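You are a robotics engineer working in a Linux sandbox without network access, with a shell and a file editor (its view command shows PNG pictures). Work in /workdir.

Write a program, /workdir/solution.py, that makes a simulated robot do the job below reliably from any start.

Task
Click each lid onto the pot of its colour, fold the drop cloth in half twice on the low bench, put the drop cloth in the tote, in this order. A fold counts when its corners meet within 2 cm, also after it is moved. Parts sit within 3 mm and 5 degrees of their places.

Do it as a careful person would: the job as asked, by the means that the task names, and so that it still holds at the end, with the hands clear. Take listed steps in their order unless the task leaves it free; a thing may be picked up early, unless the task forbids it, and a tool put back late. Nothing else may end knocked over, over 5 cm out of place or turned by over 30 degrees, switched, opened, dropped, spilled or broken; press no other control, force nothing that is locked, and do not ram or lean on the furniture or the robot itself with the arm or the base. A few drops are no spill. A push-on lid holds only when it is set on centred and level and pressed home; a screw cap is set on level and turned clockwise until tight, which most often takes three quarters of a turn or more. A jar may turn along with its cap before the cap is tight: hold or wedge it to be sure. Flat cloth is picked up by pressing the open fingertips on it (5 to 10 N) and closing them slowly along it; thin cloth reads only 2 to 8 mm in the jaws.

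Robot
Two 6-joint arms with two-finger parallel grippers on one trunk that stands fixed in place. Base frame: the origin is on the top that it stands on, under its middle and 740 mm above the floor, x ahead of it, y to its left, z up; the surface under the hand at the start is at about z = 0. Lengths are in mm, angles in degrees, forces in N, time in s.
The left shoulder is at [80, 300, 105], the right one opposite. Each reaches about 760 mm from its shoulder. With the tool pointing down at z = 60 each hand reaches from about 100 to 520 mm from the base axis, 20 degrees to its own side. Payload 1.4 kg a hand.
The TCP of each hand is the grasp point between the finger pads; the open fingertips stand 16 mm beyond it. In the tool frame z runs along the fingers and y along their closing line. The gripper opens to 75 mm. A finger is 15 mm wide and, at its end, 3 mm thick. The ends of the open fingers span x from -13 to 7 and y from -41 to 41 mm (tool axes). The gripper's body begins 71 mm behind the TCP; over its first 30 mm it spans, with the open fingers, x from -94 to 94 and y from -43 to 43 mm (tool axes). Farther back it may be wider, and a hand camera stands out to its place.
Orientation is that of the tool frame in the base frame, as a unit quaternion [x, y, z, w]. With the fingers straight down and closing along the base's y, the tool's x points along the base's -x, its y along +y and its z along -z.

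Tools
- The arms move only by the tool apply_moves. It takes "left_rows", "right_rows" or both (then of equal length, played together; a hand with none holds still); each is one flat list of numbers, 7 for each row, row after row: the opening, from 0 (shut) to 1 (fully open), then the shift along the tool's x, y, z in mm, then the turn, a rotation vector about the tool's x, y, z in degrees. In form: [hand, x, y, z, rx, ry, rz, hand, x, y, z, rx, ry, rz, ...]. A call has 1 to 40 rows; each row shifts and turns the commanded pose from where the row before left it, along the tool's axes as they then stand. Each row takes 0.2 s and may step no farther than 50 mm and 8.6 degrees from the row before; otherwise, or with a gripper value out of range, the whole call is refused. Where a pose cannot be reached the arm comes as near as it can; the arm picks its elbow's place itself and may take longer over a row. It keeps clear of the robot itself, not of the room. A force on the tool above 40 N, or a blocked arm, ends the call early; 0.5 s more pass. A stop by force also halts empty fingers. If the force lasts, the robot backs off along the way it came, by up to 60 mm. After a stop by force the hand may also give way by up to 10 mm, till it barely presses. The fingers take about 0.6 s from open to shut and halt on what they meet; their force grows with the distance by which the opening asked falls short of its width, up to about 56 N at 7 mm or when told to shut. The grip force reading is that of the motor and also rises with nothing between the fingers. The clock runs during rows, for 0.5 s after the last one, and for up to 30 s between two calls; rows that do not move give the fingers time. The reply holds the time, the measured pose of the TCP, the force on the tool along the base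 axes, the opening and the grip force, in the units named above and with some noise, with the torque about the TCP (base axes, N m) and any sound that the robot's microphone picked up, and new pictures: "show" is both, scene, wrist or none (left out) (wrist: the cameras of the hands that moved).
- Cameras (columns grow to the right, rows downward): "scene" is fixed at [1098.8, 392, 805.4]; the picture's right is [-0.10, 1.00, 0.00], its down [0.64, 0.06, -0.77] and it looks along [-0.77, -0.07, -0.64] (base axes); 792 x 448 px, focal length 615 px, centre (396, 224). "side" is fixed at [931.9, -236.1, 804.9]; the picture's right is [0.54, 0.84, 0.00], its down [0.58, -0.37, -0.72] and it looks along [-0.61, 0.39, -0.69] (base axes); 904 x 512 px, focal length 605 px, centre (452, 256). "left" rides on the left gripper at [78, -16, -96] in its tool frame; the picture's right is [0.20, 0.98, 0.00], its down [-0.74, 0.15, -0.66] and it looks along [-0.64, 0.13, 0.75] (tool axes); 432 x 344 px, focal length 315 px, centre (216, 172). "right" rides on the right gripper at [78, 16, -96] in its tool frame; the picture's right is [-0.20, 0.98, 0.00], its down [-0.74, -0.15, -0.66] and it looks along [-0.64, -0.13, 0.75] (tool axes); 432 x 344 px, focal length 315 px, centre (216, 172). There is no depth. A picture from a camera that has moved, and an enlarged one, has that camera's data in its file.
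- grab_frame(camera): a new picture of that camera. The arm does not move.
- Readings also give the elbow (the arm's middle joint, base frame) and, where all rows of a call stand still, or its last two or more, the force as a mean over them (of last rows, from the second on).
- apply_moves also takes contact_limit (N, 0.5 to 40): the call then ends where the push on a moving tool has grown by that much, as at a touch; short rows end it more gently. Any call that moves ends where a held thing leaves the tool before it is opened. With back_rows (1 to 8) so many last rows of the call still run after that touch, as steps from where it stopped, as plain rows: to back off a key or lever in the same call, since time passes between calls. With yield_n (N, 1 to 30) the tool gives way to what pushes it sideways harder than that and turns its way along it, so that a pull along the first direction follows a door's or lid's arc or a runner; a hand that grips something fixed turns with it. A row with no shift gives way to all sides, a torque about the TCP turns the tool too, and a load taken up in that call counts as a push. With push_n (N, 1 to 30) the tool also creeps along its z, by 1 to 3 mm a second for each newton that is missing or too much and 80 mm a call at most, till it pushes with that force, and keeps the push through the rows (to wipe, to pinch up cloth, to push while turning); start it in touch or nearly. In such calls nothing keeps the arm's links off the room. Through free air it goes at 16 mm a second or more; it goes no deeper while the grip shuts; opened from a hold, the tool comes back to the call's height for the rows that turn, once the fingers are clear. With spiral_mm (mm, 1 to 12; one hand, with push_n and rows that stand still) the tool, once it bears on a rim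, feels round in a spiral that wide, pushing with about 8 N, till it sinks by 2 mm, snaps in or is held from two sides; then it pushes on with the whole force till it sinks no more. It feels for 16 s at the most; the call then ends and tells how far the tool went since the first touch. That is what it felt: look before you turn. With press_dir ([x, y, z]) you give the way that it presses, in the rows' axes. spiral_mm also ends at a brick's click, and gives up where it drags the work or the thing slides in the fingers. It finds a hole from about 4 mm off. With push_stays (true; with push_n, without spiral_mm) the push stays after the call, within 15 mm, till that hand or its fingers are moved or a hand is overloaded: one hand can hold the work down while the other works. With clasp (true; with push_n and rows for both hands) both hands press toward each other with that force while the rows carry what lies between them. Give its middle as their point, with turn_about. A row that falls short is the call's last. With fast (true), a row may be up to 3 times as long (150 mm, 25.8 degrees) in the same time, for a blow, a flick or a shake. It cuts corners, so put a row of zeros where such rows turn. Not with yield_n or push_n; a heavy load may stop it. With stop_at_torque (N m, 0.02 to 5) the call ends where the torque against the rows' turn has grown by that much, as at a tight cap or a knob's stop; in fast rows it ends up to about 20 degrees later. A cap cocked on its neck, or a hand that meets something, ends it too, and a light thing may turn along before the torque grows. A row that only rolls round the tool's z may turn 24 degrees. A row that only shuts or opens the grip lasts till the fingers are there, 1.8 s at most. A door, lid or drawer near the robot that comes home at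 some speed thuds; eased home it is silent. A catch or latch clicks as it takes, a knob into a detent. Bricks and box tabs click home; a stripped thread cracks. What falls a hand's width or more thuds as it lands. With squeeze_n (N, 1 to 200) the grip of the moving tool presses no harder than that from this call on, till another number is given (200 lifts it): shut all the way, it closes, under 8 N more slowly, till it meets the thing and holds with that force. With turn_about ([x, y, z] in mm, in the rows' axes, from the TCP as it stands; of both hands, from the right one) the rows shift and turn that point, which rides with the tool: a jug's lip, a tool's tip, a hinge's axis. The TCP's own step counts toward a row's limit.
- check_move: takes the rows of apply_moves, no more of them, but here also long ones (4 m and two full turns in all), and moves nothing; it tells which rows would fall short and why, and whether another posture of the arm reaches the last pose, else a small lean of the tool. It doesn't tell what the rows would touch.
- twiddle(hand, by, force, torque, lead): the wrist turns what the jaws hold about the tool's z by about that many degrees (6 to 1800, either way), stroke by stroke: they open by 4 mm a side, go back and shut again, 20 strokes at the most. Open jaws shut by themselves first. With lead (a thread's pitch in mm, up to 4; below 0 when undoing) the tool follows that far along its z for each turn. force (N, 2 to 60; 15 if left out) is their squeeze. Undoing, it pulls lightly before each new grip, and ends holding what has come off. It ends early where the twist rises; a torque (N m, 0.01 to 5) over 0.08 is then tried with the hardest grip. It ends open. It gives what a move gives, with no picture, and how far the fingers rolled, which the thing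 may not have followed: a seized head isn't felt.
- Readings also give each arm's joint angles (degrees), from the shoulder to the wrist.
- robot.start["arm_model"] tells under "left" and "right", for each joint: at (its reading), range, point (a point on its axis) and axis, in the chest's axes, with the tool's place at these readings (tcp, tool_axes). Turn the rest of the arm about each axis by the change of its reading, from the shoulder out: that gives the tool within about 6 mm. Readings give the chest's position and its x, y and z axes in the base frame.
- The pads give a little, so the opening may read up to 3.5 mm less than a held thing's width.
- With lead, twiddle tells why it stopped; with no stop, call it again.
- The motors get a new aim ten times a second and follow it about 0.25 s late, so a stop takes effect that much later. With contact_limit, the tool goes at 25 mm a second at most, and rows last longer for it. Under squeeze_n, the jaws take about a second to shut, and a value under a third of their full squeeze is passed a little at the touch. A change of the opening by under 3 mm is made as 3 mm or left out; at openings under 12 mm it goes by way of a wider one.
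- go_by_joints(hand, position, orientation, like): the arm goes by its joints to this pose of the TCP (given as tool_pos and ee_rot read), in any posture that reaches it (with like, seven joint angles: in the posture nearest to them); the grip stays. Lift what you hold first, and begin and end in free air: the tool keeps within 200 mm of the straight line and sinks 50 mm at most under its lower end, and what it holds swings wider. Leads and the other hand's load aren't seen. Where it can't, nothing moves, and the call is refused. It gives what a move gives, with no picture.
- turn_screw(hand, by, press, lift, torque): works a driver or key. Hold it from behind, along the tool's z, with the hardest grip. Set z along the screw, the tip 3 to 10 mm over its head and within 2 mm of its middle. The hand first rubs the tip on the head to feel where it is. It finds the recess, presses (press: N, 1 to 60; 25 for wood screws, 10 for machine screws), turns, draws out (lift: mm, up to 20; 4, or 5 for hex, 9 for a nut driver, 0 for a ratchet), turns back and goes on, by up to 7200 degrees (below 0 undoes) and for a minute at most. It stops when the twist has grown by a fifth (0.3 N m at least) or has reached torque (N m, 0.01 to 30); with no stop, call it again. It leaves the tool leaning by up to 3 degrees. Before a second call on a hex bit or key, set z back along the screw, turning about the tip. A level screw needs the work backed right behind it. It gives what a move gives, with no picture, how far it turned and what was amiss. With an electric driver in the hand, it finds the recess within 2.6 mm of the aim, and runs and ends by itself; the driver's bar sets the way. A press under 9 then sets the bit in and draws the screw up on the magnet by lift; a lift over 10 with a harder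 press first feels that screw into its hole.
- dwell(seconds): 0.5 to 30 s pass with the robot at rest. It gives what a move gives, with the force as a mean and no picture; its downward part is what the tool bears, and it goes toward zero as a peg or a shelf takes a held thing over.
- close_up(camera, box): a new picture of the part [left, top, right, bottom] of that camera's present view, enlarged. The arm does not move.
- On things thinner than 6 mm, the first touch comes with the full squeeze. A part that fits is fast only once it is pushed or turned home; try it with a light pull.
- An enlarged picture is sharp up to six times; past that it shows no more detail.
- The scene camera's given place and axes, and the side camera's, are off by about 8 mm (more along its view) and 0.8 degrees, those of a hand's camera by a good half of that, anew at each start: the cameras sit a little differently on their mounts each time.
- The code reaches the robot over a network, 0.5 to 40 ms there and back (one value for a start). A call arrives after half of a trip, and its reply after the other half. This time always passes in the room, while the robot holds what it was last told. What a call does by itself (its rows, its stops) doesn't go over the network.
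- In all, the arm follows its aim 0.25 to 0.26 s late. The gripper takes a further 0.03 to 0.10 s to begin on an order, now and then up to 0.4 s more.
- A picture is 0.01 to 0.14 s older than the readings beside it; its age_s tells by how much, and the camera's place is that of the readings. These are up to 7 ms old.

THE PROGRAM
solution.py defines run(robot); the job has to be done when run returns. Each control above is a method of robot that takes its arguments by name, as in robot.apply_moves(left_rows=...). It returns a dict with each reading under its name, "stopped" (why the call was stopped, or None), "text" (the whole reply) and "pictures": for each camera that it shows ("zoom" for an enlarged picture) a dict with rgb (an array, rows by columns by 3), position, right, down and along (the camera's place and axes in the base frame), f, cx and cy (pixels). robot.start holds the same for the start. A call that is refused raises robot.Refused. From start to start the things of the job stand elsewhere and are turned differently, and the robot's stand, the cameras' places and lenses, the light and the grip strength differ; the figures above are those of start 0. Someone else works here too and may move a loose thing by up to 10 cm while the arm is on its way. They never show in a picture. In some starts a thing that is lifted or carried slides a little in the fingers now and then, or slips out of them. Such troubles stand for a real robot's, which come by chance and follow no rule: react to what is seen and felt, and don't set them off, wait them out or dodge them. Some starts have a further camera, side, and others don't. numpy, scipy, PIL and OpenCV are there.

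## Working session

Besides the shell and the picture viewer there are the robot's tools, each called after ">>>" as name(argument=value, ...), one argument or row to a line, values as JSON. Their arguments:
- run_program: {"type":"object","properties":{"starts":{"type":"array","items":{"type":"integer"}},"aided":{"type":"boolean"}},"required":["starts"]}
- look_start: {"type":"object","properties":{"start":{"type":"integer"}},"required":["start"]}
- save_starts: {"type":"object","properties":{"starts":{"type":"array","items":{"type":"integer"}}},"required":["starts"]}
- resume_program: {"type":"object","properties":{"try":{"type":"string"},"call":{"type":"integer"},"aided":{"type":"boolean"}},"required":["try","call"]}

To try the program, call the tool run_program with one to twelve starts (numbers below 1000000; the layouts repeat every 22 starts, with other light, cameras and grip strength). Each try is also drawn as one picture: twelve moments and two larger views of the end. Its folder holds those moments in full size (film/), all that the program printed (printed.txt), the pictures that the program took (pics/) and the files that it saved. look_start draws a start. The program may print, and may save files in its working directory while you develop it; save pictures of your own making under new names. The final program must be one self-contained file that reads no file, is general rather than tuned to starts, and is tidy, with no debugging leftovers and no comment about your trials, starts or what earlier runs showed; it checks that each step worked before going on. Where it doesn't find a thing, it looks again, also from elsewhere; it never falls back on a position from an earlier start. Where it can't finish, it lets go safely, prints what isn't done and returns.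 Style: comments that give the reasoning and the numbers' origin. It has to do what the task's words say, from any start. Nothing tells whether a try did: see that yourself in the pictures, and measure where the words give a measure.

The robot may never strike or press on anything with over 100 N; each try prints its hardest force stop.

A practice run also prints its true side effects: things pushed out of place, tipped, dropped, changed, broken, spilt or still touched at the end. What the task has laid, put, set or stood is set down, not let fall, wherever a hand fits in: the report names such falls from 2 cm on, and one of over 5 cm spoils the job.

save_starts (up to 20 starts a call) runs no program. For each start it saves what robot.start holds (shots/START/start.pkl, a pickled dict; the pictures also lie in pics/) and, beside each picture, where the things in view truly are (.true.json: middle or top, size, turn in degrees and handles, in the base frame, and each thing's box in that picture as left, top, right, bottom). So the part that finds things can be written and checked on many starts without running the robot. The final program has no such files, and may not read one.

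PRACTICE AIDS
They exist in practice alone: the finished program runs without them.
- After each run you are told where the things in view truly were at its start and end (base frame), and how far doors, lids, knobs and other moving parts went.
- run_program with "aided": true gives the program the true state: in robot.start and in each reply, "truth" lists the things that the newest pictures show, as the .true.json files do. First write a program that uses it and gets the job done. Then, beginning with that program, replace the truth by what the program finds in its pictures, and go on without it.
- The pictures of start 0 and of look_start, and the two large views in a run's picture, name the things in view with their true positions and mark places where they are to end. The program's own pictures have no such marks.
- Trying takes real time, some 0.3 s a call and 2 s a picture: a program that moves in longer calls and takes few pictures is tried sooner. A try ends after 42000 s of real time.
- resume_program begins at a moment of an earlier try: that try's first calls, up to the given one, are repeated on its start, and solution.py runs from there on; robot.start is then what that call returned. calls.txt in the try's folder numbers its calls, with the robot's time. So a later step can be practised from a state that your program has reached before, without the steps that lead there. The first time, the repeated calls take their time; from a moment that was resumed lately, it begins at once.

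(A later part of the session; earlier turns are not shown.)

```bash
cd /workdir; sh dev/nt.sh 079_start20 170 | grep -vE "tote|fit" | sed -n 1,200p | awk '/trouble/{c++} c<4' | tail -62; cat runs/079_start20/printed.txt | tail -3; python3 -c "
import json,glob
for s in range(22):
    f=glob.glob('shots/%d/pics/*scene*.true.json'%s)
    if not f: continue
    T=json.load(open(f[0]));T=T if isinstance(T,list) else T.get('things',T)
    print(s,[ [int(v) for v in t['middle']] for t in T if t['name'] in('pot lid','paint pot board','tote') and 'middle' in t],[int(t.get('turn',t.get('turn_deg',0))) for t in T if t['name']=='tote'][:1])
"
```

```text
49: green right 20.00 -30.00 -30.00
52: lid seen 1.00 [ 506.9 -541.2 11.4] [-0.3 -0.1]
54: lid seen 1.00 [ 506.9 -541.2 11.4] [-0.3 -0.1]
59: grip 48.80 [ 2.7 -4.3 -0. ]
61: off pot [ 2.4 -0.7 -11.8] tilt [-0.5 2.1] grip [ 7.4 1. 16.9]
63: off pot [-1.2 -1.3 -4.7] tilt [-0.6 -1.2] grip [ 6.8 0.4 17.6]
67: off pot [-0. 0.1 -4.1] tilt [-0.3 -1.2] grip [ 6.4 0.1 17.7]
69: off pot [-1.4 0.9 7.3] tilt [ 1.5 -2.2] grip [ 6.3 0. 17.4]
72: ! 130.60 None ['heard: snap']
72: pressed 14 [0.5,0.4,18.3] heard: snap
76: on pot 0.93 [-0.4 -0.1 -0.5] [-0.6 -0.2]
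76: blue right 60.00 -20.00 -20.00
79: lid seen 0.97 [ 620.7 -567.7 6.2] [11. 13.]
81: lid seen 0.37 [ 620.7 -567.7 6.2] [11.2 13.4]
83: trouble: the blue lid is not where it was
94: blue right 60.00 -20.00 -20.00
97: lid seen 1.00 [ 621.2 -567.5 6.6] [10.9 12.3]
99: lid seen 0.39 [ 621.2 -567.5 6.7] [11.4 13. ]
101: trouble: the blue lid is not where it was
112: blue right 60.00 -20.00 -20.00
115: lid seen 1.00 [ 621.2 -567.1 6.6] [11. 12.7]
117: lid seen 0.43 [ 621.1 -567. 6.7] [12. 14.]
122: grip 48.80 [0.2 0.3 0.7]
127: trouble: the blue lid has slipped out
138: blue right 60.00 -20.00 -20.00
141: lid seen 1.00 [ 624.9 -565.4 6.4] [ 9.1 13.3]
143: lid seen 0.05 [ 624.8 -565.3 6.7] [ 9.8 14.2]
saved lids after own call 281
Not done: the right arm cannot reach; the cloth is not folded and stowed: no corner of the cloth lies flat
0 [] [0]
1 [] [0]
2 [] [0]
3 [] [0]
4 [] [0]
5 [] [0]
6 [] [0]
7 [] [0]
8 [] [0]
9 [] [0]
10 [] [0]
11 [] [0]
12 [] [0]
13 [] [0]
14 [] [0]
15 [] [0]
16 [] [0]
17 [] [0]
18 [] [0]
19 [] [0]
20 [] [0]
21 [] [0]
```

```bash
cd /workdir; head -c 500 shots/20/pics/*scene*.true.json; echo; sh dev/nt.sh 079_start20 170 | awk -F: '$1>=143 && $1<=283' | grep -E "trouble|blue|off pot|grip|!" | cut -c1-130| head -30; python3 - <<'E'
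import json,glob
for s in range(22):
    f=glob.glob('shots/%d/pics/*scene*.true.json'%s)
    T=json.load(open(f[0]));T=T if isinstance(T,list) else [v for v in T.values() if isinstance(v,list)][0]
    k=[k for k in T[0] if 'middle' in k or 'pos' in k or 'place' in k]
    print(s,[(t['name'][-5:],[int(v) for v in t[k[0]]]) for t in T if t['name'] in('pot lid','paint pot board') and k and k[0] in t],[(v) for t in T if t['name']=='tote' for kk,v in t.items() if 'turn' in kk or 'yaw' in kk][:1])
E
```

```text
{"time_s": 0.0, "things": [{"name": "pot lid", "centre": [505.0, -539.0, 19.0], "size": [50.0, 50.0, 13.0], "yaw": 90.0, "tilt": 0, "foot_top_z": [12.0, 25.0], "box": [157, 305, 191, 332]}, {"name": "pot lid", "centre": [620.0, -567.0, 14.0], "size": [50.0, 50.0, 13.0], "yaw": -164.0, "tilt": 18, "foot_top_z": [-3.0, 30.0], "box": [126, 361, 164, 397]}, {"name": "pot lid", "centre": [345.0, -539.0, 19.0], "size": [50.0, 50.0, 13.0], "yaw": 90.0, "tilt": 0, "foot_top_z": [12.0, 25.0], "box": [169
145: trouble: the blue lid is not where it was
156: blue right 60.00 -20.00 -20.00
164: grip 48.80 [ 0.7 1. -0.7]
166: off pot [ 6.3 -3.7 -12.8] tilt [ 21.3 -12.2] grip [6.4 2.4 6.4]
167: ! 321.20 stopped in row 12 (right hand): the force on the tool passed its limit at 41 N (the readings are from after the stop
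172: trouble: the blue lid has slipped out
183: blue right 60.00 -20.00 -20.00
186: trouble: the right arm cannot reach
205: grip 48.10 [ 1.1 -0.3 -0.9]
207: off pot [ 3.7 4.1 -15.3] tilt [-0.9 1.6] grip [ 4.5 0.3 17.2]
209: off pot [-2.1 0.7 -6.1] tilt [-1. -0.7] grip [ 3.9 0.7 17.6]
214: off pot [ 2.8 -2.1 0.4] tilt [ 0.7 -1.4] grip [ 3.7 0.5 17.8]
219: off pot [-2.2 2. -6.7] tilt [-1.7 -0.8] grip [ 3.6 0.6 17.6]
224: off pot [ 0.4 0.9 -4.3] tilt [-0.2 -1.5] grip [ 3.9 0.4 17.6]
229: off pot [-0.9 -2.1 -5. ] tilt [-0.3 -1.5] grip [ 3.7 0.6 17.6]
235: off pot [-0.8 0.3 7.3] tilt [ 0.9 -2.3] grip [ 3.9 0.3 17.6]
241: ! 447.20 None ['heard: snap']
254: grip 48.80 [ 0.8 1.1 -1.2]
256: off pot [ 1.5 -0.5 -17.8] tilt [-0.4 0.9] grip [ 5.1 0.3 16.5]
258: off pot [-2.3 0.6 -2.2] tilt [-2.3 1.4] grip [ 5.8 0.6 16.9]
263: off pot [-0.6 1. -1.9] tilt [-0.8 1.5] grip [ 4.9 0.8 17.3]
267: off pot [ 0.4 0.5 -4.3] tilt [-2.4 2.4] grip [ 5.1 0.7 17.5]
269: off pot [ 0.8 -2.1 -9.6] tilt [ 1.6 -1.7] grip [ 4.7 0.2 17.6]
271: off pot [-0.1 -0.5 -3.3] tilt [ 0.3 -0.6] grip [ 5. 0.5 17.5]
273: off pot [-0.7 0.2 6.4] tilt [ 3.1 -2.6] grip [ 4.3 0.3 17.7]
277: ! 491.20 None ['heard: snap']
0 [] [92.0]
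1 [] [76.0]
2 [] [88.0]
3 [] [106.0]
4 [] [105.0]
5 [] [88.0]
6 [] [97.0]
7 [] [80.0]
8 [] [97.0]
9 [] [95.0]
10 [] [87.0]
11 [] [82.0]
12 [] [72.0]
13 [] [97.0]
14 [] [91.0]
15 [] [79.0]
16 [] [104.0]
17 [] [80.0]
18 [] [87.0]
19 [] [109.0]
20 [] [88.0]
21 [] [86.0]
```

```bash
cd /workdir; ls shots | wc -l; python3 - <<'E'
import json,glob,os
for s in sorted(map(int,os.listdir('shots'))):
    f=glob.glob('shots/%d/pics/*scene*.true.json'%s)
    T=json.load(open(f[0]))['things']
    L=[t for t in T if t['name']=='pot lid']
    odd=[(t['centre'],t['tilt']) for t in L if t['tilt']>2 or abs(t['centre'][2]-19)>2]
    if odd or len(L)<4: print(s,len(L),odd,[t['centre'] for t in T if t['name']=='paint pot board'])
E
```

```text
40
7 4 [([519.0, -159.0, 15.0], 20), ([248.0, -174.0, 17.0], 28)] [[365.0, -85.0, 9.0]]
8 4 [([602.0, -572.0, 15.0], 22), ([319.0, -562.0, 15.0], 21)] [[465.0, -485.0, 9.0]]
14 4 [([606.0, -557.0, 17.0], 20)] [[465.0, -485.0, 9.0]]
16 4 [([266.0, -260.0, 15.0], 22)] [[415.0, -185.0, 9.0]]
17 4 [([510.0, -170.0, 14.0], 20)] [[365.0, -85.0, 9.0]]
20 4 [([620.0, -567.0, 14.0], 18)] [[465.0, -485.0, 9.0]]
21 4 [([227.0, -117.0, 16.0], 23)] [[365.0, -35.0, 9.0]]
29 4 [([519.0, -159.0, 15.0], 20), ([248.0, -174.0, 17.0], 28)] [[365.0, -85.0, 9.0]]
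30 4 [([602.0, -572.0, 15.0], 22), ([319.0, -562.0, 15.0], 21)] [[465.0, -485.0, 9.0]]
36 4 [([606.0, -557.0, 17.0], 20)] [[465.0, -485.0, 9.0]]
38 4 [([266.0, -260.0, 15.0], 22)] [[415.0, -185.0, 9.0]]
39 4 [([510.0, -170.0, 14.0], 20)] [[365.0, -85.0, 9.0]]
```

```bash
cd /workdir; grep -n "BOARD_TOP =\|LEVELS" src/*.py | head; grep -n "class Lid" -A42 src/c_sight.py; for d in runs/*_start8 runs/*_start14 runs/*_start20; do grep -hE "^[0-9]+: (red|blue|green|yellow) (left|right)" $d/notes.txt 2>/dev/null | awk -v d=$d '{printf "%s %s %s; ", $1,$2,$4} END{if(NR)print d}'; done; grep -n "def straight" -A22 src/b_motion.py
```

```text
src/c_sight.py:160:BOARD_TOP = 12.0
src/c_sight.py:166:    LEVELS = (BOARD_TOP, 0.0, 50.0)  # on the board, on the bench, on the pots
src/c_sight.py:190:    LEVELS = (BOARD_TOP,)
src/d_survey.py:248:                                       self.bodies) for kind in kinds for z in kind.LEVELS),
163:class Lid(Body):
164-    RADIUS, HEIGHT = 24.8, 13.0
165-    GIVE = [50, 50, 8, 12 * DEG, 12 * DEG, 1e-4]  # it may lean over the board's edge
166-    LEVELS = (BOARD_TOP, 0.0, 50.0)  # on the board, on the bench, on the pots
167-
168-    def settle(self):
169-        """A lid that is nearly level at the board's height lies flat on it."""
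170-        if abs(self.place[2] - BOARD_TOP) < 3 and norm(self.pose.value[3:]) < 11 * DEG:
171-            self.pose.expected[2] = BOARD_TOP
172-            self.pose.give[2:5] = 0.3, 0.3 * DEG, 0.3 * DEG
173-
174-    def outline(self, eye):
175-        front = RING @ unit(eye * [1, 1, 0]) - self.RADIUS / max(norm(eye[:2]), 1)
176-        return [self.arc(self.RADIUS, self.HEIGHT, front < -0.1),
177-                self.arc(self.RADIUS, 1.4, front > 0.25)]
178-
179-    @classmethod
180-    def pattern(cls, towards):
181-        """Points in and round the colour, for an eye that lies this way."""
182-        front = (RING[::3] @ towards > 0)[:, None]
183-        inside = np.vstack([RING[::4] * 20, RING[::12] * 9]) + cls.HEIGHT * UP
184-        return inside, RING[::3] * (cls.RADIUS + 6) + np.where(front, 0, cls.HEIGHT) * UP
185-
186-
187-class Pot(Body):
188-    """White, with a coloured band low on its wall and paint below its rim."""
189-    RADIUS, BORE, HEIGHT, PAINT, BAND = 21.25, 18.9, 42.0, 34.4, (8.7, 27.4)
190-    LEVELS = (BOARD_TOP,)
191-    GIVE = [50, 50, 0.3, 0.2 * DEG, 0.2 * DEG, 1e-4]
192-
193-    def outline(self, eye):
194-        front = RING @ unit(eye * [1, 1, 0])
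195-        wall = front - self.RADIUS / max(norm(eye[:2]), 1) > 0.3
196-        # The near rim hides this much of the paint.
197-        shade = (self.HEIGHT - self.PAINT) * norm(eye[:2]) / (eye[2] - self.HEIGHT) / self.BORE / 2
198-        return [self.arc(self.BORE, self.HEIGHT, front > shade + 0.2),
199-                self.arc(self.BORE, self.PAINT, front < -shade - 0.1),
200-                self.arc(self.RADIUS, self.BAND[1], wall, 1),
201-                self.arc(self.RADIUS, self.BAND[0], wall, -1)]
202-
203-    @classmethod
204-    def pattern(cls, towards):
205-        front = along(heading(towards) + np.array([-0.7, -0.25, 0.25, 0.7]))
48: green 20.00; 83: blue 55.00; 115: yellow 15.00; 153: red 30.00; runs/079_start8
49: green 20.00; 114: yellow 10.00; 128: yellow 10.00; 142: yellow 10.00; 156: yellow 10.00; 170: red 25.00; 184: red 25.00; 198: red 25.00; 212: red 25.00; runs/020_start14
49: green 20.00; 79: blue 55.00; 112: yellow 10.00; 136: red 25.00; runs/021_start14
49: green 20.00; 76: blue 60.00; 94: blue 60.00; 112: blue 60.00; 138: blue 60.00; 156: blue 60.00; 183: blue 60.00; 197: yellow 15.00; 245: red 30.00; runs/079_start20
196:    def straight(self, arm, place, tool=None, speed=120.0, rest=0):
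197-        pose = arm.pose
198-        line = pose_line(pose, (place, pose[1] if tool is None else tool))
199-        return self.follow({arm: arm.inverse(*line)}, speed, rest)
200-
201-    def nudge(self, arm, shift):
202-        """A small, exact shift of the fingertips by the three big joints. A joint that turns
203-        back must first wind its spring through the friction; that is done in parts, so that
204-        it does not overshoot."""
205-        step = np.linalg.solve(arm.jacobian(arm.q, arm.tip)[:, :3], shift)
206-        step[np.abs(step) < 0.04 * DEG] = 0
207-        way, most = np.sign(step), arm.friction(arm.q)[:3] + [BACKLASH, 0, 0]
208-        wound = way * arm.lead[:3] / most
209-        lead = np.where(way == 0, arm.lead[:3], way * most * np.clip(wound + 0.25, 0.25, 1))
210-        start, before = arm.aim, arm.reading
211-        aim = start + np.r_[0.9 * step + lead - arm.lead[:3], 0, 0, 0]
212-        played = self.send({arm: [start + (aim - start) * t for t in (0.5, 0.85, 1, 1)]})
213-        moved = (arm.reading - before)[:3]
214-        slack = np.clip(arm.slack + moved[0], -BACKLASH, BACKLASH)
215-        moved[0] -= slack - arm.slack
216-        arm.slack = slack
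217-        arm.lead[:3] = np.where(way * moved > 0.05 * DEG, way * most,
218-                                np.clip(lead + 0.9 * step, -most, most))
```

```bash
cd /workdir; PYTHONPATH=. python3 - <<'E'
from sub import *
f='src/e_lids.py'
sub(f,"""            adjust(earlier + seen, [lid.pose])
            note('lid seen', quality(seen), lid.place, lid.pose.value[3:5] / DEG)
            if quality(seen) < 0.4:
                raise Trouble(f"the {lid.colour} lid is not where it was")
""","""            note('lid seen', quality(seen), lid.place, lid.pose.value[3:5] / DEG)
            if quality(seen) > 0.4:
                adjust(earlier + seen, [lid.pose])
            elif above or lean < MOST_LEAN:
                raise Trouble(f"the {lid.colour} lid is not where it was")
""")
sub(f,"SINK = 7.0  # a centred lid drops this far over the rim; the snap is one more mm\n","SINK = 7.0  # a centred lid drops this far over the rim; the snap is one more mm\nMOST_LEAN = 47 * DEG  # a hand that leans more has its camera too low to see the lid from above\n")
sub(f,"""            self.carry_lid(arm, held, lid, pot, pot_yaw)
""","""            if lean > MOST_LEAN and self.bring_nearer(arm, lid):
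                raise Trouble(f"the {colour} lid has to be taken anew")
            self.carry_lid(arm, held, lid, pot, pot_yaw)
""")
between(f,"    def carry_lid(self, arm, held, lid, pot, yaw):",None,'''    def pass_through(self, arm, *poses):
        lines = [pose_line(a, b) for a, b in zip((arm.pose, *poses), poses)]
        self.follow({arm: np.vstack([arm.inverse(*line) for line in lines])}, 90)

    def bring_nearer(self, arm, lid):
        """Sets the held lid down on a free spot of the board, tilted as it was. False if there is none."""
        (middle, yaw), (place, tool) = self.board_pose, arm.pose
        across = along(yaw + np.pi / 2)
        spots = at_height(middle + 42 * np.sign(across @ self.lid_side) * across
                          + np.outer(np.arange(-110, 111, 10), along(yaw)),
                          BOARD_TOP + 2 + Lid.RADIUS * norm(lid.axes[:2, 2]))
        turns = from_rotvec(np.outer(heading(spots - arm.base) - heading(lid.place - arm.base), UP))
        places, tools = spots + turns @ (place - lid.place), turns @ tool
        q = arm.inverse(places, tools)
        free = (arm.room_in_joints(q) > 8 * DEG) & (self.clearance(arm, q, LID_JAW, touch=4) > 2)
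        for other in self.lids.values():
            free &= norm(spots - other.place) > 68
        note('nearer', free.astype(int))
        if not free.any():
            return False
        best = np.where(free, np.abs(norm(spots - arm.base) - 450), np.inf).argmin()
        self.pass_through(arm, (place + 45 * UP, tool), (places[best] + 30 * UP, tools[best]),
                          (places[best], tools[best]))
        return True

    def carry_lid(self, arm, held, lid, pot, yaw):
        """Brings the lid onto its pot; if that fails, back down where it came from."""
        start = arm.pose
        above = RIM + 16
        lift = max(above + 25 * norm(lid.axes[:2, 2]) - lid.place[2], 12)
        raised = start[0] + lift * UP, start[1]
        try:
            self.pass_through(arm, raised, held.level_at(at_height(pot.place, above), yaw))
            self.set_lid_on(arm, held, pot, yaw)
        except Trouble:
            if arm.opening > 40:
                self.pass_through(arm, (arm.pose[0] + 12 * UP, arm.pose[1]), raised, start)
            raise

    def fit_lids(self):
        """Gives what could not be done."""
        undone = []
        for colour in sorted(HUES, key=lambda c: norm(self.pots[c].place) if c in self.pots else 0):
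            tried = []
            for tries_left in range(7, -1, -1):
                try:
                    self.fit_lid(colour, tried)
                    break
                except SETBACKS as trouble:
                    note('trouble:', trouble, '' if isinstance(trouble, Trouble) else traceback.format_exc())
                    if not tries_left:
                        undone.append(f"the {colour} lid is not on: {trouble}")
                    with suppress(*SETBACKS):
                        self.look_again(min(self.arms, key=lambda arm: norm(arm.base - self.board)))
        return undone
''')
sub('src/a_core.py',"SETBACKS = (Trouble, ValueError, IndexError)  # numpy's two tell that a search has come up empty","# The errors of numpy and OpenCV tell that a search has come up empty.\nSETBACKS = (Trouble, ValueError, IndexError, cv2.error)")
between('src/z_run.py',"def run(robot):",None,'''def get_ready(robot):
    """A worker that knows its arms, its cameras and the bench, or None. Each try starts from scratch."""
    for _ in range(3):
        worker = Stower(robot)
        with suppress(*SETBACKS):
            worker.take(robot.dwell(seconds=0.5))
            worker.survey()
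            return worker
    return None


def run(robot):
    worker = get_ready(robot)
    if worker:
        undone = worker.fit_lids()
        save(worker, 'lids')
        undone += put_cloth_away(worker)
    else:
        undone = ["the whole job: the cameras do not find the pots"]
    print("Not done: " + "; ".join(undone) if undone else "Done.")
''')
E
sed -n 1,75p src/b_motion.py; sed -n '/^class Surveyor/,/def align/p' src/d_survey.py; cat full.sh; cat dev/mock.py | head -70
```

```text
# ----------------------------------------------------------------------------
# Moving the arms
# ----------------------------------------------------------------------------

ROW_SHIFT, ROW_TURN = 49.0, 8.4 * DEG  # just under what apply_moves allows


def joint_line(q0, q1):
    steps = int(np.abs(q1 - q0).max() / (1.5 * DEG)) + 2
    return np.linspace(q0, q1, steps)


def pose_line(pose0, pose1, steps=None):
    """Places and tool axes on the straight way between two poses."""
    (p0, r0), (p1, r1) = pose0, pose1
    rotvec = to_rotvec(r0.T @ r1)
    steps = steps or int(max(norm(p1 - p0) / 5, norm(rotvec) / (1.5 * DEG))) + 2
    t = np.linspace(0, 1, steps)[:, None]
    return p0 + (p1 - p0) * t, r0 @ from_rotvec(rotvec * t)


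def box_distance(points, centre, yaw, half):
    local = np.abs((points - centre) @ turn(2, yaw)) - half
    return norm(np.maximum(local, 0)) + np.minimum(local.max(-1), 0)


def post_distance(points, centre, radius, top):
    """Distance to an upright cylinder that stands on the bench."""
    out = norm(points[..., :2] - centre[:2]) - radius
    up = points[..., 2] - top
    return np.hypot(np.maximum(out, 0), np.maximum(up, 0)) + np.minimum(np.maximum(out, up), 0)


class Mover:
    """Plays paths of true joint angles, and knows what the arms may run into."""

    def __init__(self, robot):
        self.robot = robot
        self.reply = robot.start
        self.left, self.right = Arm("left", robot.start), Arm("right", robot.start)
        self.arms = (self.left, self.right)
        self.things = []  # each has a method distance(points)
        self.sounds = ""
        self.stop = None  # why the last move was cut short

    def other(self, arm):
        return self.right if arm is self.left else self.left

    # -- clearance ------------------------------------------------------------

    def clearance(self, arm, q, opening=None, ignore=(), touch=0.0):
        """The arm's least gap to the things, the bench and the robot's fixed parts. The
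        fingertips' gap to the bench counts as wider by touch."""
        q = np.nan_to_num(q)
        centres, radii = arm.bulk(q, opening)
        gap = centres[..., 2] + touch * (radii < 6)
        for thing in self.things:
            if thing not in ignore:
                gap = np.minimum(gap, thing.distance(centres))
        # The trunk is a post on a foot. A higher bench with bottles stands behind it. The
        # radii include the 25 mm or so by which check_move keeps off the robot's own parts.
        origin = np.zeros(3)
        gap = np.minimum(gap, post_distance(centres, origin, 85, 115))
        gap = np.minimum(gap, post_distance(centres, origin, 50, 1500))
        gap = np.minimum(gap, centres[..., 0] + 140)
        gap = np.minimum(gap, post_distance(centres, self.other(arm).base, 75, 170))
        own = post_distance(centres[..., LINK_SPHERES:, :], arm.base, 78, 170)
        upper = norm(centres[..., LINK_SPHERES:, None, :] - centres[..., None, 1:4, :])
        own = np.minimum(own, upper.min(-1) - 62)
        # The two spheres at the shoulder never leave the arm's own foot.
        return np.minimum((gap - radii)[..., 2:].min(-1), (own - radii[LINK_SPHERES:]).min(-1))

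    def gap_between(self, arm, q, q_other=None):
class Surveyor(Mover):
    def __init__(self, robot):
        super().__init__(robot)
        pictures = robot.start["pictures"]
        self.cameras = {name: Unknown(np.repeat([7, 12, 0.6 * DEG], [2, 1, 3]))
                        for name in ("scene", "side") if name in pictures}
        self.wide = {name: FixedShot(pictures[name], errors, ())
                     for name, errors in self.cameras.items()}
        self.mounts = {arm: HandShot(pictures[arm.name], arm, self.other(arm)) for arm in self.arms}
        self.pots, self.lids, self.capped, self.tote = {}, {}, {}, None
        self.board, self.lid_side = None, np.zeros(3)  # about its middle; from pots to lids
        self.sightings = []

    @property
    def bodies(self):
        return [*self.pots.values(), *self.lids.values(), *self.capped.values(),
                *([self.tote] if self.tote else [])]

    # -- taking pictures ------------------------------------------------------

    def fixed_shots(self, points=None):
        """A picture from each fixed camera, enlarged to these points if any are given."""
        shots = []
        for name, wide in self.wide.items():
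            if points is None:
                picture = self.robot.grab_frame(camera=name)["pictures"][name]
            else:
                wide.update()
                box = wide.box_round(points)
                if not box:
                    continue
                picture = self.robot.close_up(camera=name, box=box)["pictures"]["zoom"]
            shots.append(FixedShot(picture, wide.errors, self.arms))
        return shots

    def hand_shot(self, arm):
        """A row at rest lets the arm settle, and gives picture and readings together."""
        self.take(self.robot.apply_moves(**{arm.name + "_rows": [arm.grip] + [0.0] * 6},
                                         show="wrist"))
        return HandShot(self.reply["pictures"][arm.name], arm, self.other(arm))

    def enlarge(self, shot, points):
        """A new picture of a hand's camera, of just these points of its last one."""
        box = shot.box_round(points)
        if not box:
            return shot
        picture = self.robot.close_up(camera=shot.arm.name, box=box)["pictures"]["zoom"]
        return HandShot(picture, shot.arm, self.other(shot.arm))

    def blocked(self, arm, q, points):
        """The share of the fixed cameras' lines of sight to the points that the arm cuts."""
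        centres, radii = arm.bulk(q)
        centres, radii = centres[..., radii > 12, None, :], radii[radii > 12, None]
        cut = []
        for wide in self.wide.values():
            rays = unit(points - wide.place)
            miss = norm(np.cross(centres - wide.place, rays))
            cut.append((miss < radii + 20).any(-2).mean(-1))
        return np.mean(cut, 0)

    def park(self, points, arms=None):
        """Draws the arms in, out of the fixed cameras' way to these points."""
        for arm in arms or self.arms:
            yaws, postures = grid(np.arange(0, 121, 15) * arm.side, np.arange(3))
            bends = np.array([[-32, 12, -10], [-12, -8, -10], [15, -20, -10]])[postures]
            q = arm.true_angles(np.c_[yaws, bends, 0 * yaws, 0 * yaws] * DEG)
            q = np.vstack([arm.q, q[self.is_free(arm, q)]])
            cost = self.blocked(arm, q, points) + 0.012 * norm(q - arm.q)
            cost += (arm.forward(q)[0][:, 2] < 135) | (q[:, 0] * arm.side < -5 * DEG)
            for k in np.argsort(cost)[:12]:
                if k == 0:
                    break
                path = self.route(arm, q[k])
                if path is not None and self.follow({arm: path}, 260):
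                    break

    # -- calibration ----------------------------------------------------------

    def refit(self, rounds=3):
        unknowns = {u: None for s in self.sightings for u in (*s.shot.twists, *s.body.twists)}
        if unknowns:
            adjust(self.sightings, list(unknowns), rounds)

    def align(self, shot, reach, others=()):
cd /workdir; (sed 's/^def run(robot)/def main(robot)/' src/z_run.py; echo "PATIENCE = ${1:-1200}") | sh mk.sh
"""mock.py RUN..: runs the cloth part of src on an ideal robot with made-up sight, to catch slips of the pen"""
import sys,os,pickle,traceback
from pl import *
from lib import *
import lib
V=os.environ.get('V')
lib.note=(lambda *a:print(*a)) if V else (lambda *a: print(*a) if a[0] in('TROUBLE',) else None)
lib.traceback=traceback
exec(open('/workdir/src/z_run.py').read(),lib.__dict__)
class Fake:
    class Refused(Exception): pass
    def __init__(s,m):
        s.r=dict(m.reply,text='',stopped=None);s.m=m;s.span=[590,470,330,330,590,330];s.truth=None
    def pic(s,name):
        if name in s.m.wide:
            w=s.m.wide[name];p,a=w.told
        else:
            arm=getattr(s.m,name);w=s.m.mounts[arm];R=Rotation.from_quat(s.r[name+'_ee_rot']).as_matrix()
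            p=s.r[name+'_tool_pos']+R@w.mount[0];a=w.mount[1]@R.T
        return dict(rgb=w.rgb,f=w.f,cx=w.centre[0],cy=w.centre[1],position=p,right=a[0],down=a[1],along=a[2])
    def apply_moves(s,show=None,**k):
        r=s.r=dict(s.r,pictures={})
        for h in('left','right'):
            if h+'_rows' in k:
                rows=np.reshape(k[h+'_rows'],(-1,7));assert np.isfinite(rows).all() and len(rows)<=40
                p=np.array(r[h+'_tool_pos']);R=Rotation.from_quat(r[h+'_ee_rot']).as_matrix()
                for row in rows: p=p+R@row[1:4];R=R@from_rotvec(row[4:]*DEG)
                r[h+'_tool_pos']=p;r[h+'_ee_rot']=Rotation.from_matrix(R).as_quat();r[h+'_opening']=max(rows[-1,0]*75,1.5);r[h+'_force']=np.zeros(3)
                if show: r['pictures'][h]=s.pic(h)
        r['clock']+=.2*len(rows)+.5
        return r
    def grab_frame(s,camera): return dict(s.r,pictures={camera:s.pic(camera)})
    def close_up(s,camera,box): return dict(s.r,pictures={'zoom':s.pic(camera)})
    def go_by_joints(s,**k): return s.r
Arm.friction=lambda s,q:np.zeros(np.shape(q))+1e-9
lib.BACKLASH=1e-9
def good(p,way):
    c=Corner(p,way);c.hems=np.ones(2)*.03;c.straight=1;return c
def stack(s,e,reach): _stack(s,e,reach);return good(e.place,e.inward)
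def corners(s,near,reach,inward,spread): _corners(s,near,20,inward,0);return [good(near,inward)]
_stack,_corners=Chart.stack,Chart.corners
Chart.stack,Chart.corners=stack,corners
lib.cloth_places=lambda ch:square_round(ch[0].places.mean((0,1)),70,3,1.)
_fit=lib.fit_edge
lib.fit_edge=lambda ch,f,w:f
def wrap_(cls,name,result):
    old=getattr(cls,name)
    def new(s,*a,**k): return result(s,old(s,*a,**k),*a)
    setattr(cls,name,new)
wrap_(Stower,'left_behind',lambda *a:False);wrap_(Stower,'cloth_on_rim',lambda *a:0)
wrap_(Stower,'stretch',lambda s,*a:s.robot.span.pop(0) if s.robot.span else 330)
Stower.find_tote=lambda s,a:True
if os.path.exists('/workdir/dev/mock_more.py'): exec(open('/workdir/dev/mock_more.py').read())
for run in sys.argv[1:]:
    m=state(run,lib.Stower,'lids');m.robot=Fake(m)
    for a in m.arms: a.aim=a.reading.copy();a.lead[:]=0;a.wound=np.zeros(6);a.push=np.zeros(3)
    lib.PATIENCE=m.reply['clock']+300
    t=time.time();print(run,lib.put_cloth_away(m),'clock %.0f cpu %.0f'%(m.reply['clock'],time.time()-t),flush=True)
    for a in m.arms: a.hold=Hold(a,Corner(a.tip,0),scoop(20));a.opening=2
    m.regroup(True)
```

```bash
cd /workdir; sed -n '/^class Arm/,/def chain/p' src/a_core.py; sed -n '/def take/,/def straight/p' src/b_motion.py; sed -n '/def settle/,$p' src/b_motion.py
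```

```text
class Arm:
    def __init__(self, name, reply):
        self.name = name
        self.side = 1 if name == "left" else -1
        yaw = sorted([148 * self.side, -173 * self.side])
        # The elbow is kept 19 degrees short of straight, where the arm is singular.
        self.low = np.array([yaw[0], -88, -57, -178, -88, -118]) * DEG
        self.high = np.array([yaw[1], 118, 85, -2, 88, 118]) * DEG
        # Found by the survey: joint offsets (6), their slopes over the angle (6), the shift (3)
        # and turn (3) of the camera on its mount, and the TCP's error in the usual posture (3).
        # That error is small however large the offsets are, so they shift the base against it.
        self.errors = Unknown(np.repeat([3 * DEG, 0.7 * DEG, 5, 0.5 * DEG, 5], [6, 6, 3, 3, 3]))
        self.lever = np.zeros((3, 6))
        self.lever = self.jacobian(USUAL_POSTURE, self.forward(USUAL_POSTURE)[0])
        self.blur = 6.0  # how far the fingers may be from where its camera expects them
        self.local = np.zeros(6)  # what the latest close look adds to the error model
        self.slack = 0.0
        self.read(reply)
        self.aim = self.reading.copy()  # what the motors are told
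        self.lead = np.zeros(6)  # the part of the aim that only overcomes friction
        self.push = np.zeros(3)  # the force with which the fingertips are to press on the work
        self.wound = np.zeros(6)  # the part of the aim that does so
        self.grip = min(self.opening / JAW, 1.0)
        self.wish = DOWN  # the tool's axes while it carries cloth, as far as the joints allow
        self.hold = None  # how it holds the cloth
        self.dropped = self.base  # where it last let go of the cloth

    @property
    def drift(self):
        return self.errors.value[18:] - self.lever @ self.errors.value[:6]

    @property
    def base(self):
        return self.drift + [60, 300 * self.side, 105]

    def read(self, reply):
        place = reply[self.name + "_tool_pos"] + self.drift
        axes = Rotation.from_quat(reply[self.name + "_ee_rot"]).as_matrix()
        self.reading = self.inverse(place, axes, clip=True)
        self.opening = reply[self.name + "_opening"]
        self.squeeze = reply[self.name + "_gripper_force"]

    def chain(self, q):
    def take(self, reply):
        self.reply = reply
        self.sounds += " ".join(line for line in reply["text"].split("\n") if "heard" in line)
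        for arm in self.arms:
            arm.read(reply)

    def follow(self, paths, speed=180.0, rest=0, ease=(2, 3)):
        """Plays paths of true joint angles (of equal length) together, at this speed of
        the TCP in mm/s, easing in and out over so many rows."""
        cost = 0
        for arm, path in paths.items():
            if arm.room_in_joints(path).min() < min(arm.room_in_joints(arm.q), 0) - 0.5 * DEG:
                raise Trouble(f"the {arm.name} arm cannot reach")
            place, tool = arm.forward(path)
            angle = norm(to_rotvec(np.swapaxes(tool[:-1], 1, 2) @ tool[1:]))
            angle = np.maximum(angle, np.abs(np.diff(path, axis=0)).max(1) / 1.5)
            cost = np.maximum(cost, np.maximum(norm(np.diff(place, axis=0)) / (0.2 * speed),
                                               angle / (DEG * np.clip(speed / 25, 3, 7.5))))
        cost = np.r_[0, np.cumsum(cost + 1e-9)]
        rows = np.arange(1, int(cost[-1] + sum(ease) / 2) + 1)
        pace = np.minimum(1, np.minimum(rows / ease[0], rows[::-1] / ease[1]))
        marks = np.cumsum(pace) / pace.sum() * cost[-1]
        marks = np.r_[marks, [marks[-1]] * rest]
        return self.send({arm: self.aims_for(arm, np.stack([np.interp(marks, cost, j) for j in path.T], 1))
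                          for arm, path in paths.items()})

    @staticmethod
    def aims_for(arm, path):
        """The motors' aims for these true joint angles. Each joint's leads by its friction."""
        wanted = arm.read_angles(path)
        trail = arm.friction(wanted)
        trail[:, 0] += BACKLASH
        now = arm.reading - [arm.slack, 0, 0, 0, 0, 0]
        # What friction and pressing do not explain of the present lag is sag; it holds nearby.
        sag = np.clip(arm.aim - arm.reading - arm.lead - arm.wound, -1.5 * DEG, 1.5 * DEG)
        leads = []
        for step, most in zip(np.diff(np.vstack([now, wanted]), axis=0), trail):
            # The lead builds up over the first half degree of a joint's travel.
            arm.lead = np.clip(arm.lead + 4 * step, -most, most)
            arm.slack = np.clip(arm.slack + 4 * step[0], -BACKLASH, BACKLASH)
            leads.append(arm.lead)
        fade = np.exp(-norm(wanted - now) / (40 * DEG))[:, None]
        arm.wound = arm.winding(path[-1])
        return np.clip(wanted + leads + sag * fade + arm.winding(path), arm.low, arm.high)

    def wait(self, arm, rows=2):
        return self.send({arm: [arm.aim] * rows})

    def set_jaws(self, openings, rows=1):
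        """Brings the jaws of these arms to these widths in so many rows."""
        grips = {arm: np.linspace(arm.grip, width / JAW, rows + 1)[1:]
                 for arm, width in openings.items()}
        return self.send({arm: [arm.aim] * rows for arm in openings}, grips)

    def straight(self, arm, place, tool=None, speed=120.0, rest=0):
    def settle(self, arm, tip, tolerance=1.5, tries=4):
        for _ in range(tries):
            error = tip - arm.tip
            pushing = norm(self.reply[arm.name + "_force"]) > 12
            if norm(error) < tolerance or pushing or not self.nudge(arm, error):
                break

    def bear(self, arm, force, rows=3):
        """Winds the joints' springs so that the fingertips push with just this force. A
        plain shift of the soft arm into the work would also drag it sideways."""
        rest, arm.push = arm.aim - arm.wound, force
        arm.wound = arm.winding(arm.q)
        return self.send({arm: np.linspace(arm.aim, rest + arm.wound, rows + 1)[1:]})

    # -- free travel ----------------------------------------------------------

    def route(self, arm, goal):
        """A clear path to the goal: the straight one in the joints, or over postures
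        with the hand raised and drawn in."""
        start = arm.q

        def wide_enough(gaps, way):
            """25 mm, or near an end of the way as much as is there."""
            ends = np.minimum(gaps[0] + 0.1 * way, max(gaps[-1], 4) + 0.1 * (way[-1] - way))
            return np.all(gaps > np.minimum(25, ends - 4))

        def raised(q, shoulder, elbow):
            pitch = min(-8 * DEG, q[1:4].sum() - (shoulder + elbow) * DEG)
            return np.r_[q[0], shoulder * DEG, elbow * DEG, pitch, 0.5 * q[4], q[5]]

        def lifted(q, by):
            return q - np.array([0, by, by, -by / 2, 0, 0]) * DEG

        options = [[]]
        for by in (6, 12, 20):
            options += [[lifted((start + goal) / 2, by)], [lifted(start, by), lifted(goal, by)]]
        for posture in ((0, -15), (-20, 0), (-35, 15)):
            high = [raised(start, *posture), raised(goal, *posture)]
            options += [high, [lifted(start, 8), *high, lifted(goal, 8)]]
        for vias in options:
            stops = [start, *(np.clip(via, *arm.ends(6 * DEG)) for via in vias), goal]
            path = np.vstack([joint_line(a, b) for a, b in zip(stops, stops[1:])])
            way = np.r_[0, np.cumsum(norm(np.diff(arm.forward(path)[0], axis=0)))]
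            if (wide_enough(self.clearance(arm, path), way)
                    and wide_enough(self.gap_between(arm, path), way)):
                return path
        return None

    def travel(self, arm, goal, speed=240.0, rest=0):
        for _ in range(2):
            path = self.route(arm, goal)
            if path is None:
                raise Trouble(f"no clear way for the {arm.name} arm")
            if self.follow({arm: path}, speed, rest):
                return
        raise Trouble(f"the {arm.name} arm was stopped: {self.stop}")
```

```bash
cd /workdir; PYTHONPATH=. python3 - <<'E'
from sub import *
f='src/d_survey.py'
sub(f,"""    def survey(self):
        self.things = [Clutter]
""","""    def survey(self):
        \"\"\"Finds the things, and on them the errors of the cameras and the arms, from scratch.\"\"\"
        self.pots, self.lids, self.tote, self.sightings, self.things = {}, {}, None, [], [Clutter]
        for errors in (*self.cameras.values(), self.left.errors, self.right.errors):
            errors.value[:] = 0
""")
sub(f,"np.random.default_rng(len(self.sightings))","np.random.default_rng(int(self.reply[\"clock\"]))")
between('src/z_run.py',"def get_ready(robot):",None,'''def do_job(worker):
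    """Gives what could not be done."""
    for _ in range(3):
        with suppress(*SETBACKS):
            worker.survey()
            break
    else:
        return ["the whole job, since the cameras do not find the pots"]
    undone = worker.fit_lids()
    save(worker, 'lids')
    return undone + put_cloth_away(worker)


def run(robot):
    undone = do_job(Stower(robot))
    print("Not done: " + "; ".join(undone) if undone else "Done.")
''')
sub('dev/mock_more.py',"return t and o.place+t*along(o.inward+.5)","return t and t*along(o.inward+.5)")
sub('dev/mock.py',"s.span=[590,470,330,330,590,330]","s.span=[590,470,590,330,590,330]")
E
python3 build.py exp/util.py; cd dev; timeout 550 python3 mock.py 084_start19 084_start6 2>&1 | tail -30 | cut -c1-250
```

```text
TROUBLE a corner of the cloth is not to be had 
084_start19 ['the cloth is not folded and stowed: a corner of the cloth is not to be had'] clock 683 cpu 29
TROUBLE the cloth's tail is not to be had 
TROUBLE the cloth's tail is not to be had 
TROUBLE the cloth's tail is not to be had 
084_start6 ["the cloth is not folded and stowed: the cloth's tail is not to be had"] clock 426 cpu 34
```

```bash
cd /workdir/dev; sed -i 's/rows\[-1,0\]\*75,1.5/rows[-1,0]*75,2.2/' mock.py; V=1 timeout 550 python3 mock.py 084_start6 2>&1 | grep -vE "^(carry|stack|shake)" | cut -c1-170 | head -40;  timeout 250 python3 mock.py 084_start19 2>&1 | tail -30 | cut -c1-250
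```

```text
frame [310. -18.   0.] 10.0 cost 36.40243237256608
corners right [ 410. -219.    1.] [Corner([ 410. -219.] in 0 angle 90 straight 1.00 hems [3. 3.])]
close [Corner([ 410. -219.] in 0 angle 90 straight 1.00 hems [3. 3.])]
pinch right Corner([ 410. -219.] in 0 angle 90 straight 1.00 hems [3. 3.]) yaw -90.0 lean 10.000000000000012
pressed [-12.  -4. -15.] [0. 0. 0.] level -2.063092525578945
shut [ 420. -219.    1.] 2.2 0.1
frame [250. -28.   0.] -59.99999999999999 cost 3.064469079729754
tail [250. -28.   0.] Corner([110. 108.] in -60 angle 90 straight 1.00 hems [3. 3.]) ahead -187.77945491469353 length 582.494635168428
close [Corner([110. 108.] in -60 angle 90 straight 1.00 hems [3. 3.])]
pinch left Corner([110. 108.] in -60 angle 90 straight 1.00 hems [3. 3.]) yaw 30.000000000000018 lean 19.999999999999993
pressed [  4.  12. -13.] [0. 0. 0.] level 1.6742054704497975
shut [113. 101.   1.] 2.2 0.0
frame [ 350. -128.    0.] 10.0 cost 18.620187651306903
corners left [ 325. -132.    0.] [Corner([ 325. -132.] in 0 angle 90 straight 1.00 hems [3. 3.])]
close [Corner([ 325. -132.] in 0 angle 90 straight 1.00 hems [3. 3.])]
pinch left Corner([ 325. -132.] in 0 angle 90 straight 1.00 hems [3. 3.]) yaw -90.00000000000001 lean 19.999999999999993
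pressed [-11.  17. -28.] [0. 0. 0.] level -1.2967922931502305
shut [ 336. -131.    1.] 2.2 0.0
frame [ 250. -128.    0.] 45.0 cost 3.0515908338096693
tail [ 250. -128.    0.] Corner([ 110. -268.] in 45 angle 90 straight 1.00 hems [3. 3.]) ahead -197.98989873222524 length 582.494635168428
no approach Corner([ 110. -268.] in 45 angle 90 straight 1.00 hems [3. 3.]) the cloth lies out of the right hand's reach
frame [ 250. -128.    0.] 45.0 cost 3.4515908338096697
tail [ 250. -128.    0.] Corner([ 110. -268.] in 45 angle 90 straight 1.00 hems [3. 3.]) ahead -197.98989873222524 length 582.494635168428
no approach Corner([ 110. -268.] in 45 angle 90 straight 1.00 hems [3. 3.]) the cloth lies out of the right hand's reach
frame [ 250. -128.    0.] 45.0 cost 3.4515908338096697
tail [ 250. -128.    0.] Corner([ 110. -268.] in 45 angle 90 straight 1.00 hems [3. 3.]) ahead -197.98989873222524 length 582.494635168428
no approach Corner([ 110. -268.] in 45 angle 90 straight 1.00 hems [3. 3.]) the cloth lies out of the right hand's reach
TROUBLE the cloth's tail is not to be had 
frame [310. -18.   0.] 10.0 cost 36.40243237256608
frame [ 250. -128.    0.] 45.0 cost 3.0515908338096693
tail [ 250. -128.    0.] Corner([ 110. -268.] in 45 angle 90 straight 1.00 hems [3. 3.]) ahead -197.98989873222524 length 582.494635168428
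no approach Corner([ 110. -268.] in 45 angle 90 straight 1.00 hems [3. 3.]) the cloth lies out of the right hand's reach
frame [ 250. -128.    0.] 45.0 cost 3.4515908338096697
tail [ 250. -128.    0.] Corner([ 110. -268.] in 45 angle 90 straight 1.00 hems [3. 3.]) ahead -197.98989873222524 length 582.494635168428
no approach Corner([ 110. -268.] in 45 angle 90 straight 1.00 hems [3. 3.]) the cloth lies out of the right hand's reach
frame [ 250. -128.    0.] 45.0 cost 3.4515908338096697
tail [ 250. -128.    0.] Corner([ 110. -268.] in 45 angle 90 straight 1.00 hems [3. 3.]) ahead -197.98989873222524 length 582.494635168428
no approach Corner([ 110. -268.] in 45 angle 90 straight 1.00 hems [3. 3.]) the cloth lies out of the right hand's reach
TROUBLE the cloth's tail is not to be had 
frame [310. -18.   0.] 10.0 cost 36.40243237256608
084_start19 [] clock 735 cpu 35
```

```bash
cd /workdir; cat > stat.sh <<'E'
# dev build that never gives an attempt up, goes on folding anew, and stops hard at a clock limit
cd /workdir; (cat exp/lab_two.py; sed 's/^def run(robot)/def run0(robot)/' src/z_run.py; cat <<F
LIMIT=${1:-1900};PATIENCE=9999;LIDS=${2:-1}
class Over(BaseException): pass
_take=Mover.take
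def take(s,r):
    _take(s,r)
    if r['clock']>LIMIT: raise Over
Mover.take=take
Folder.begin_anew=lambda s,why:note('WOULD',why)
def main(robot):
    m=Stower(robot)
    try:
        m.survey()
        if LIDS: print(m.fit_lids())
        save(m,'lids')
        while m.reply['clock']<LIMIT-450: note('RESULT',put_cloth_away(m))
    except Over: print('limit')
F
) | sh mk.sh
E
sh stat.sh 1900; cp -r src bak/src_101; df -h /workdir | tail -1; du -sh runs
```

```text
/dev/vda        252G  6.6G   75G   9% /
4.6G	runs
```

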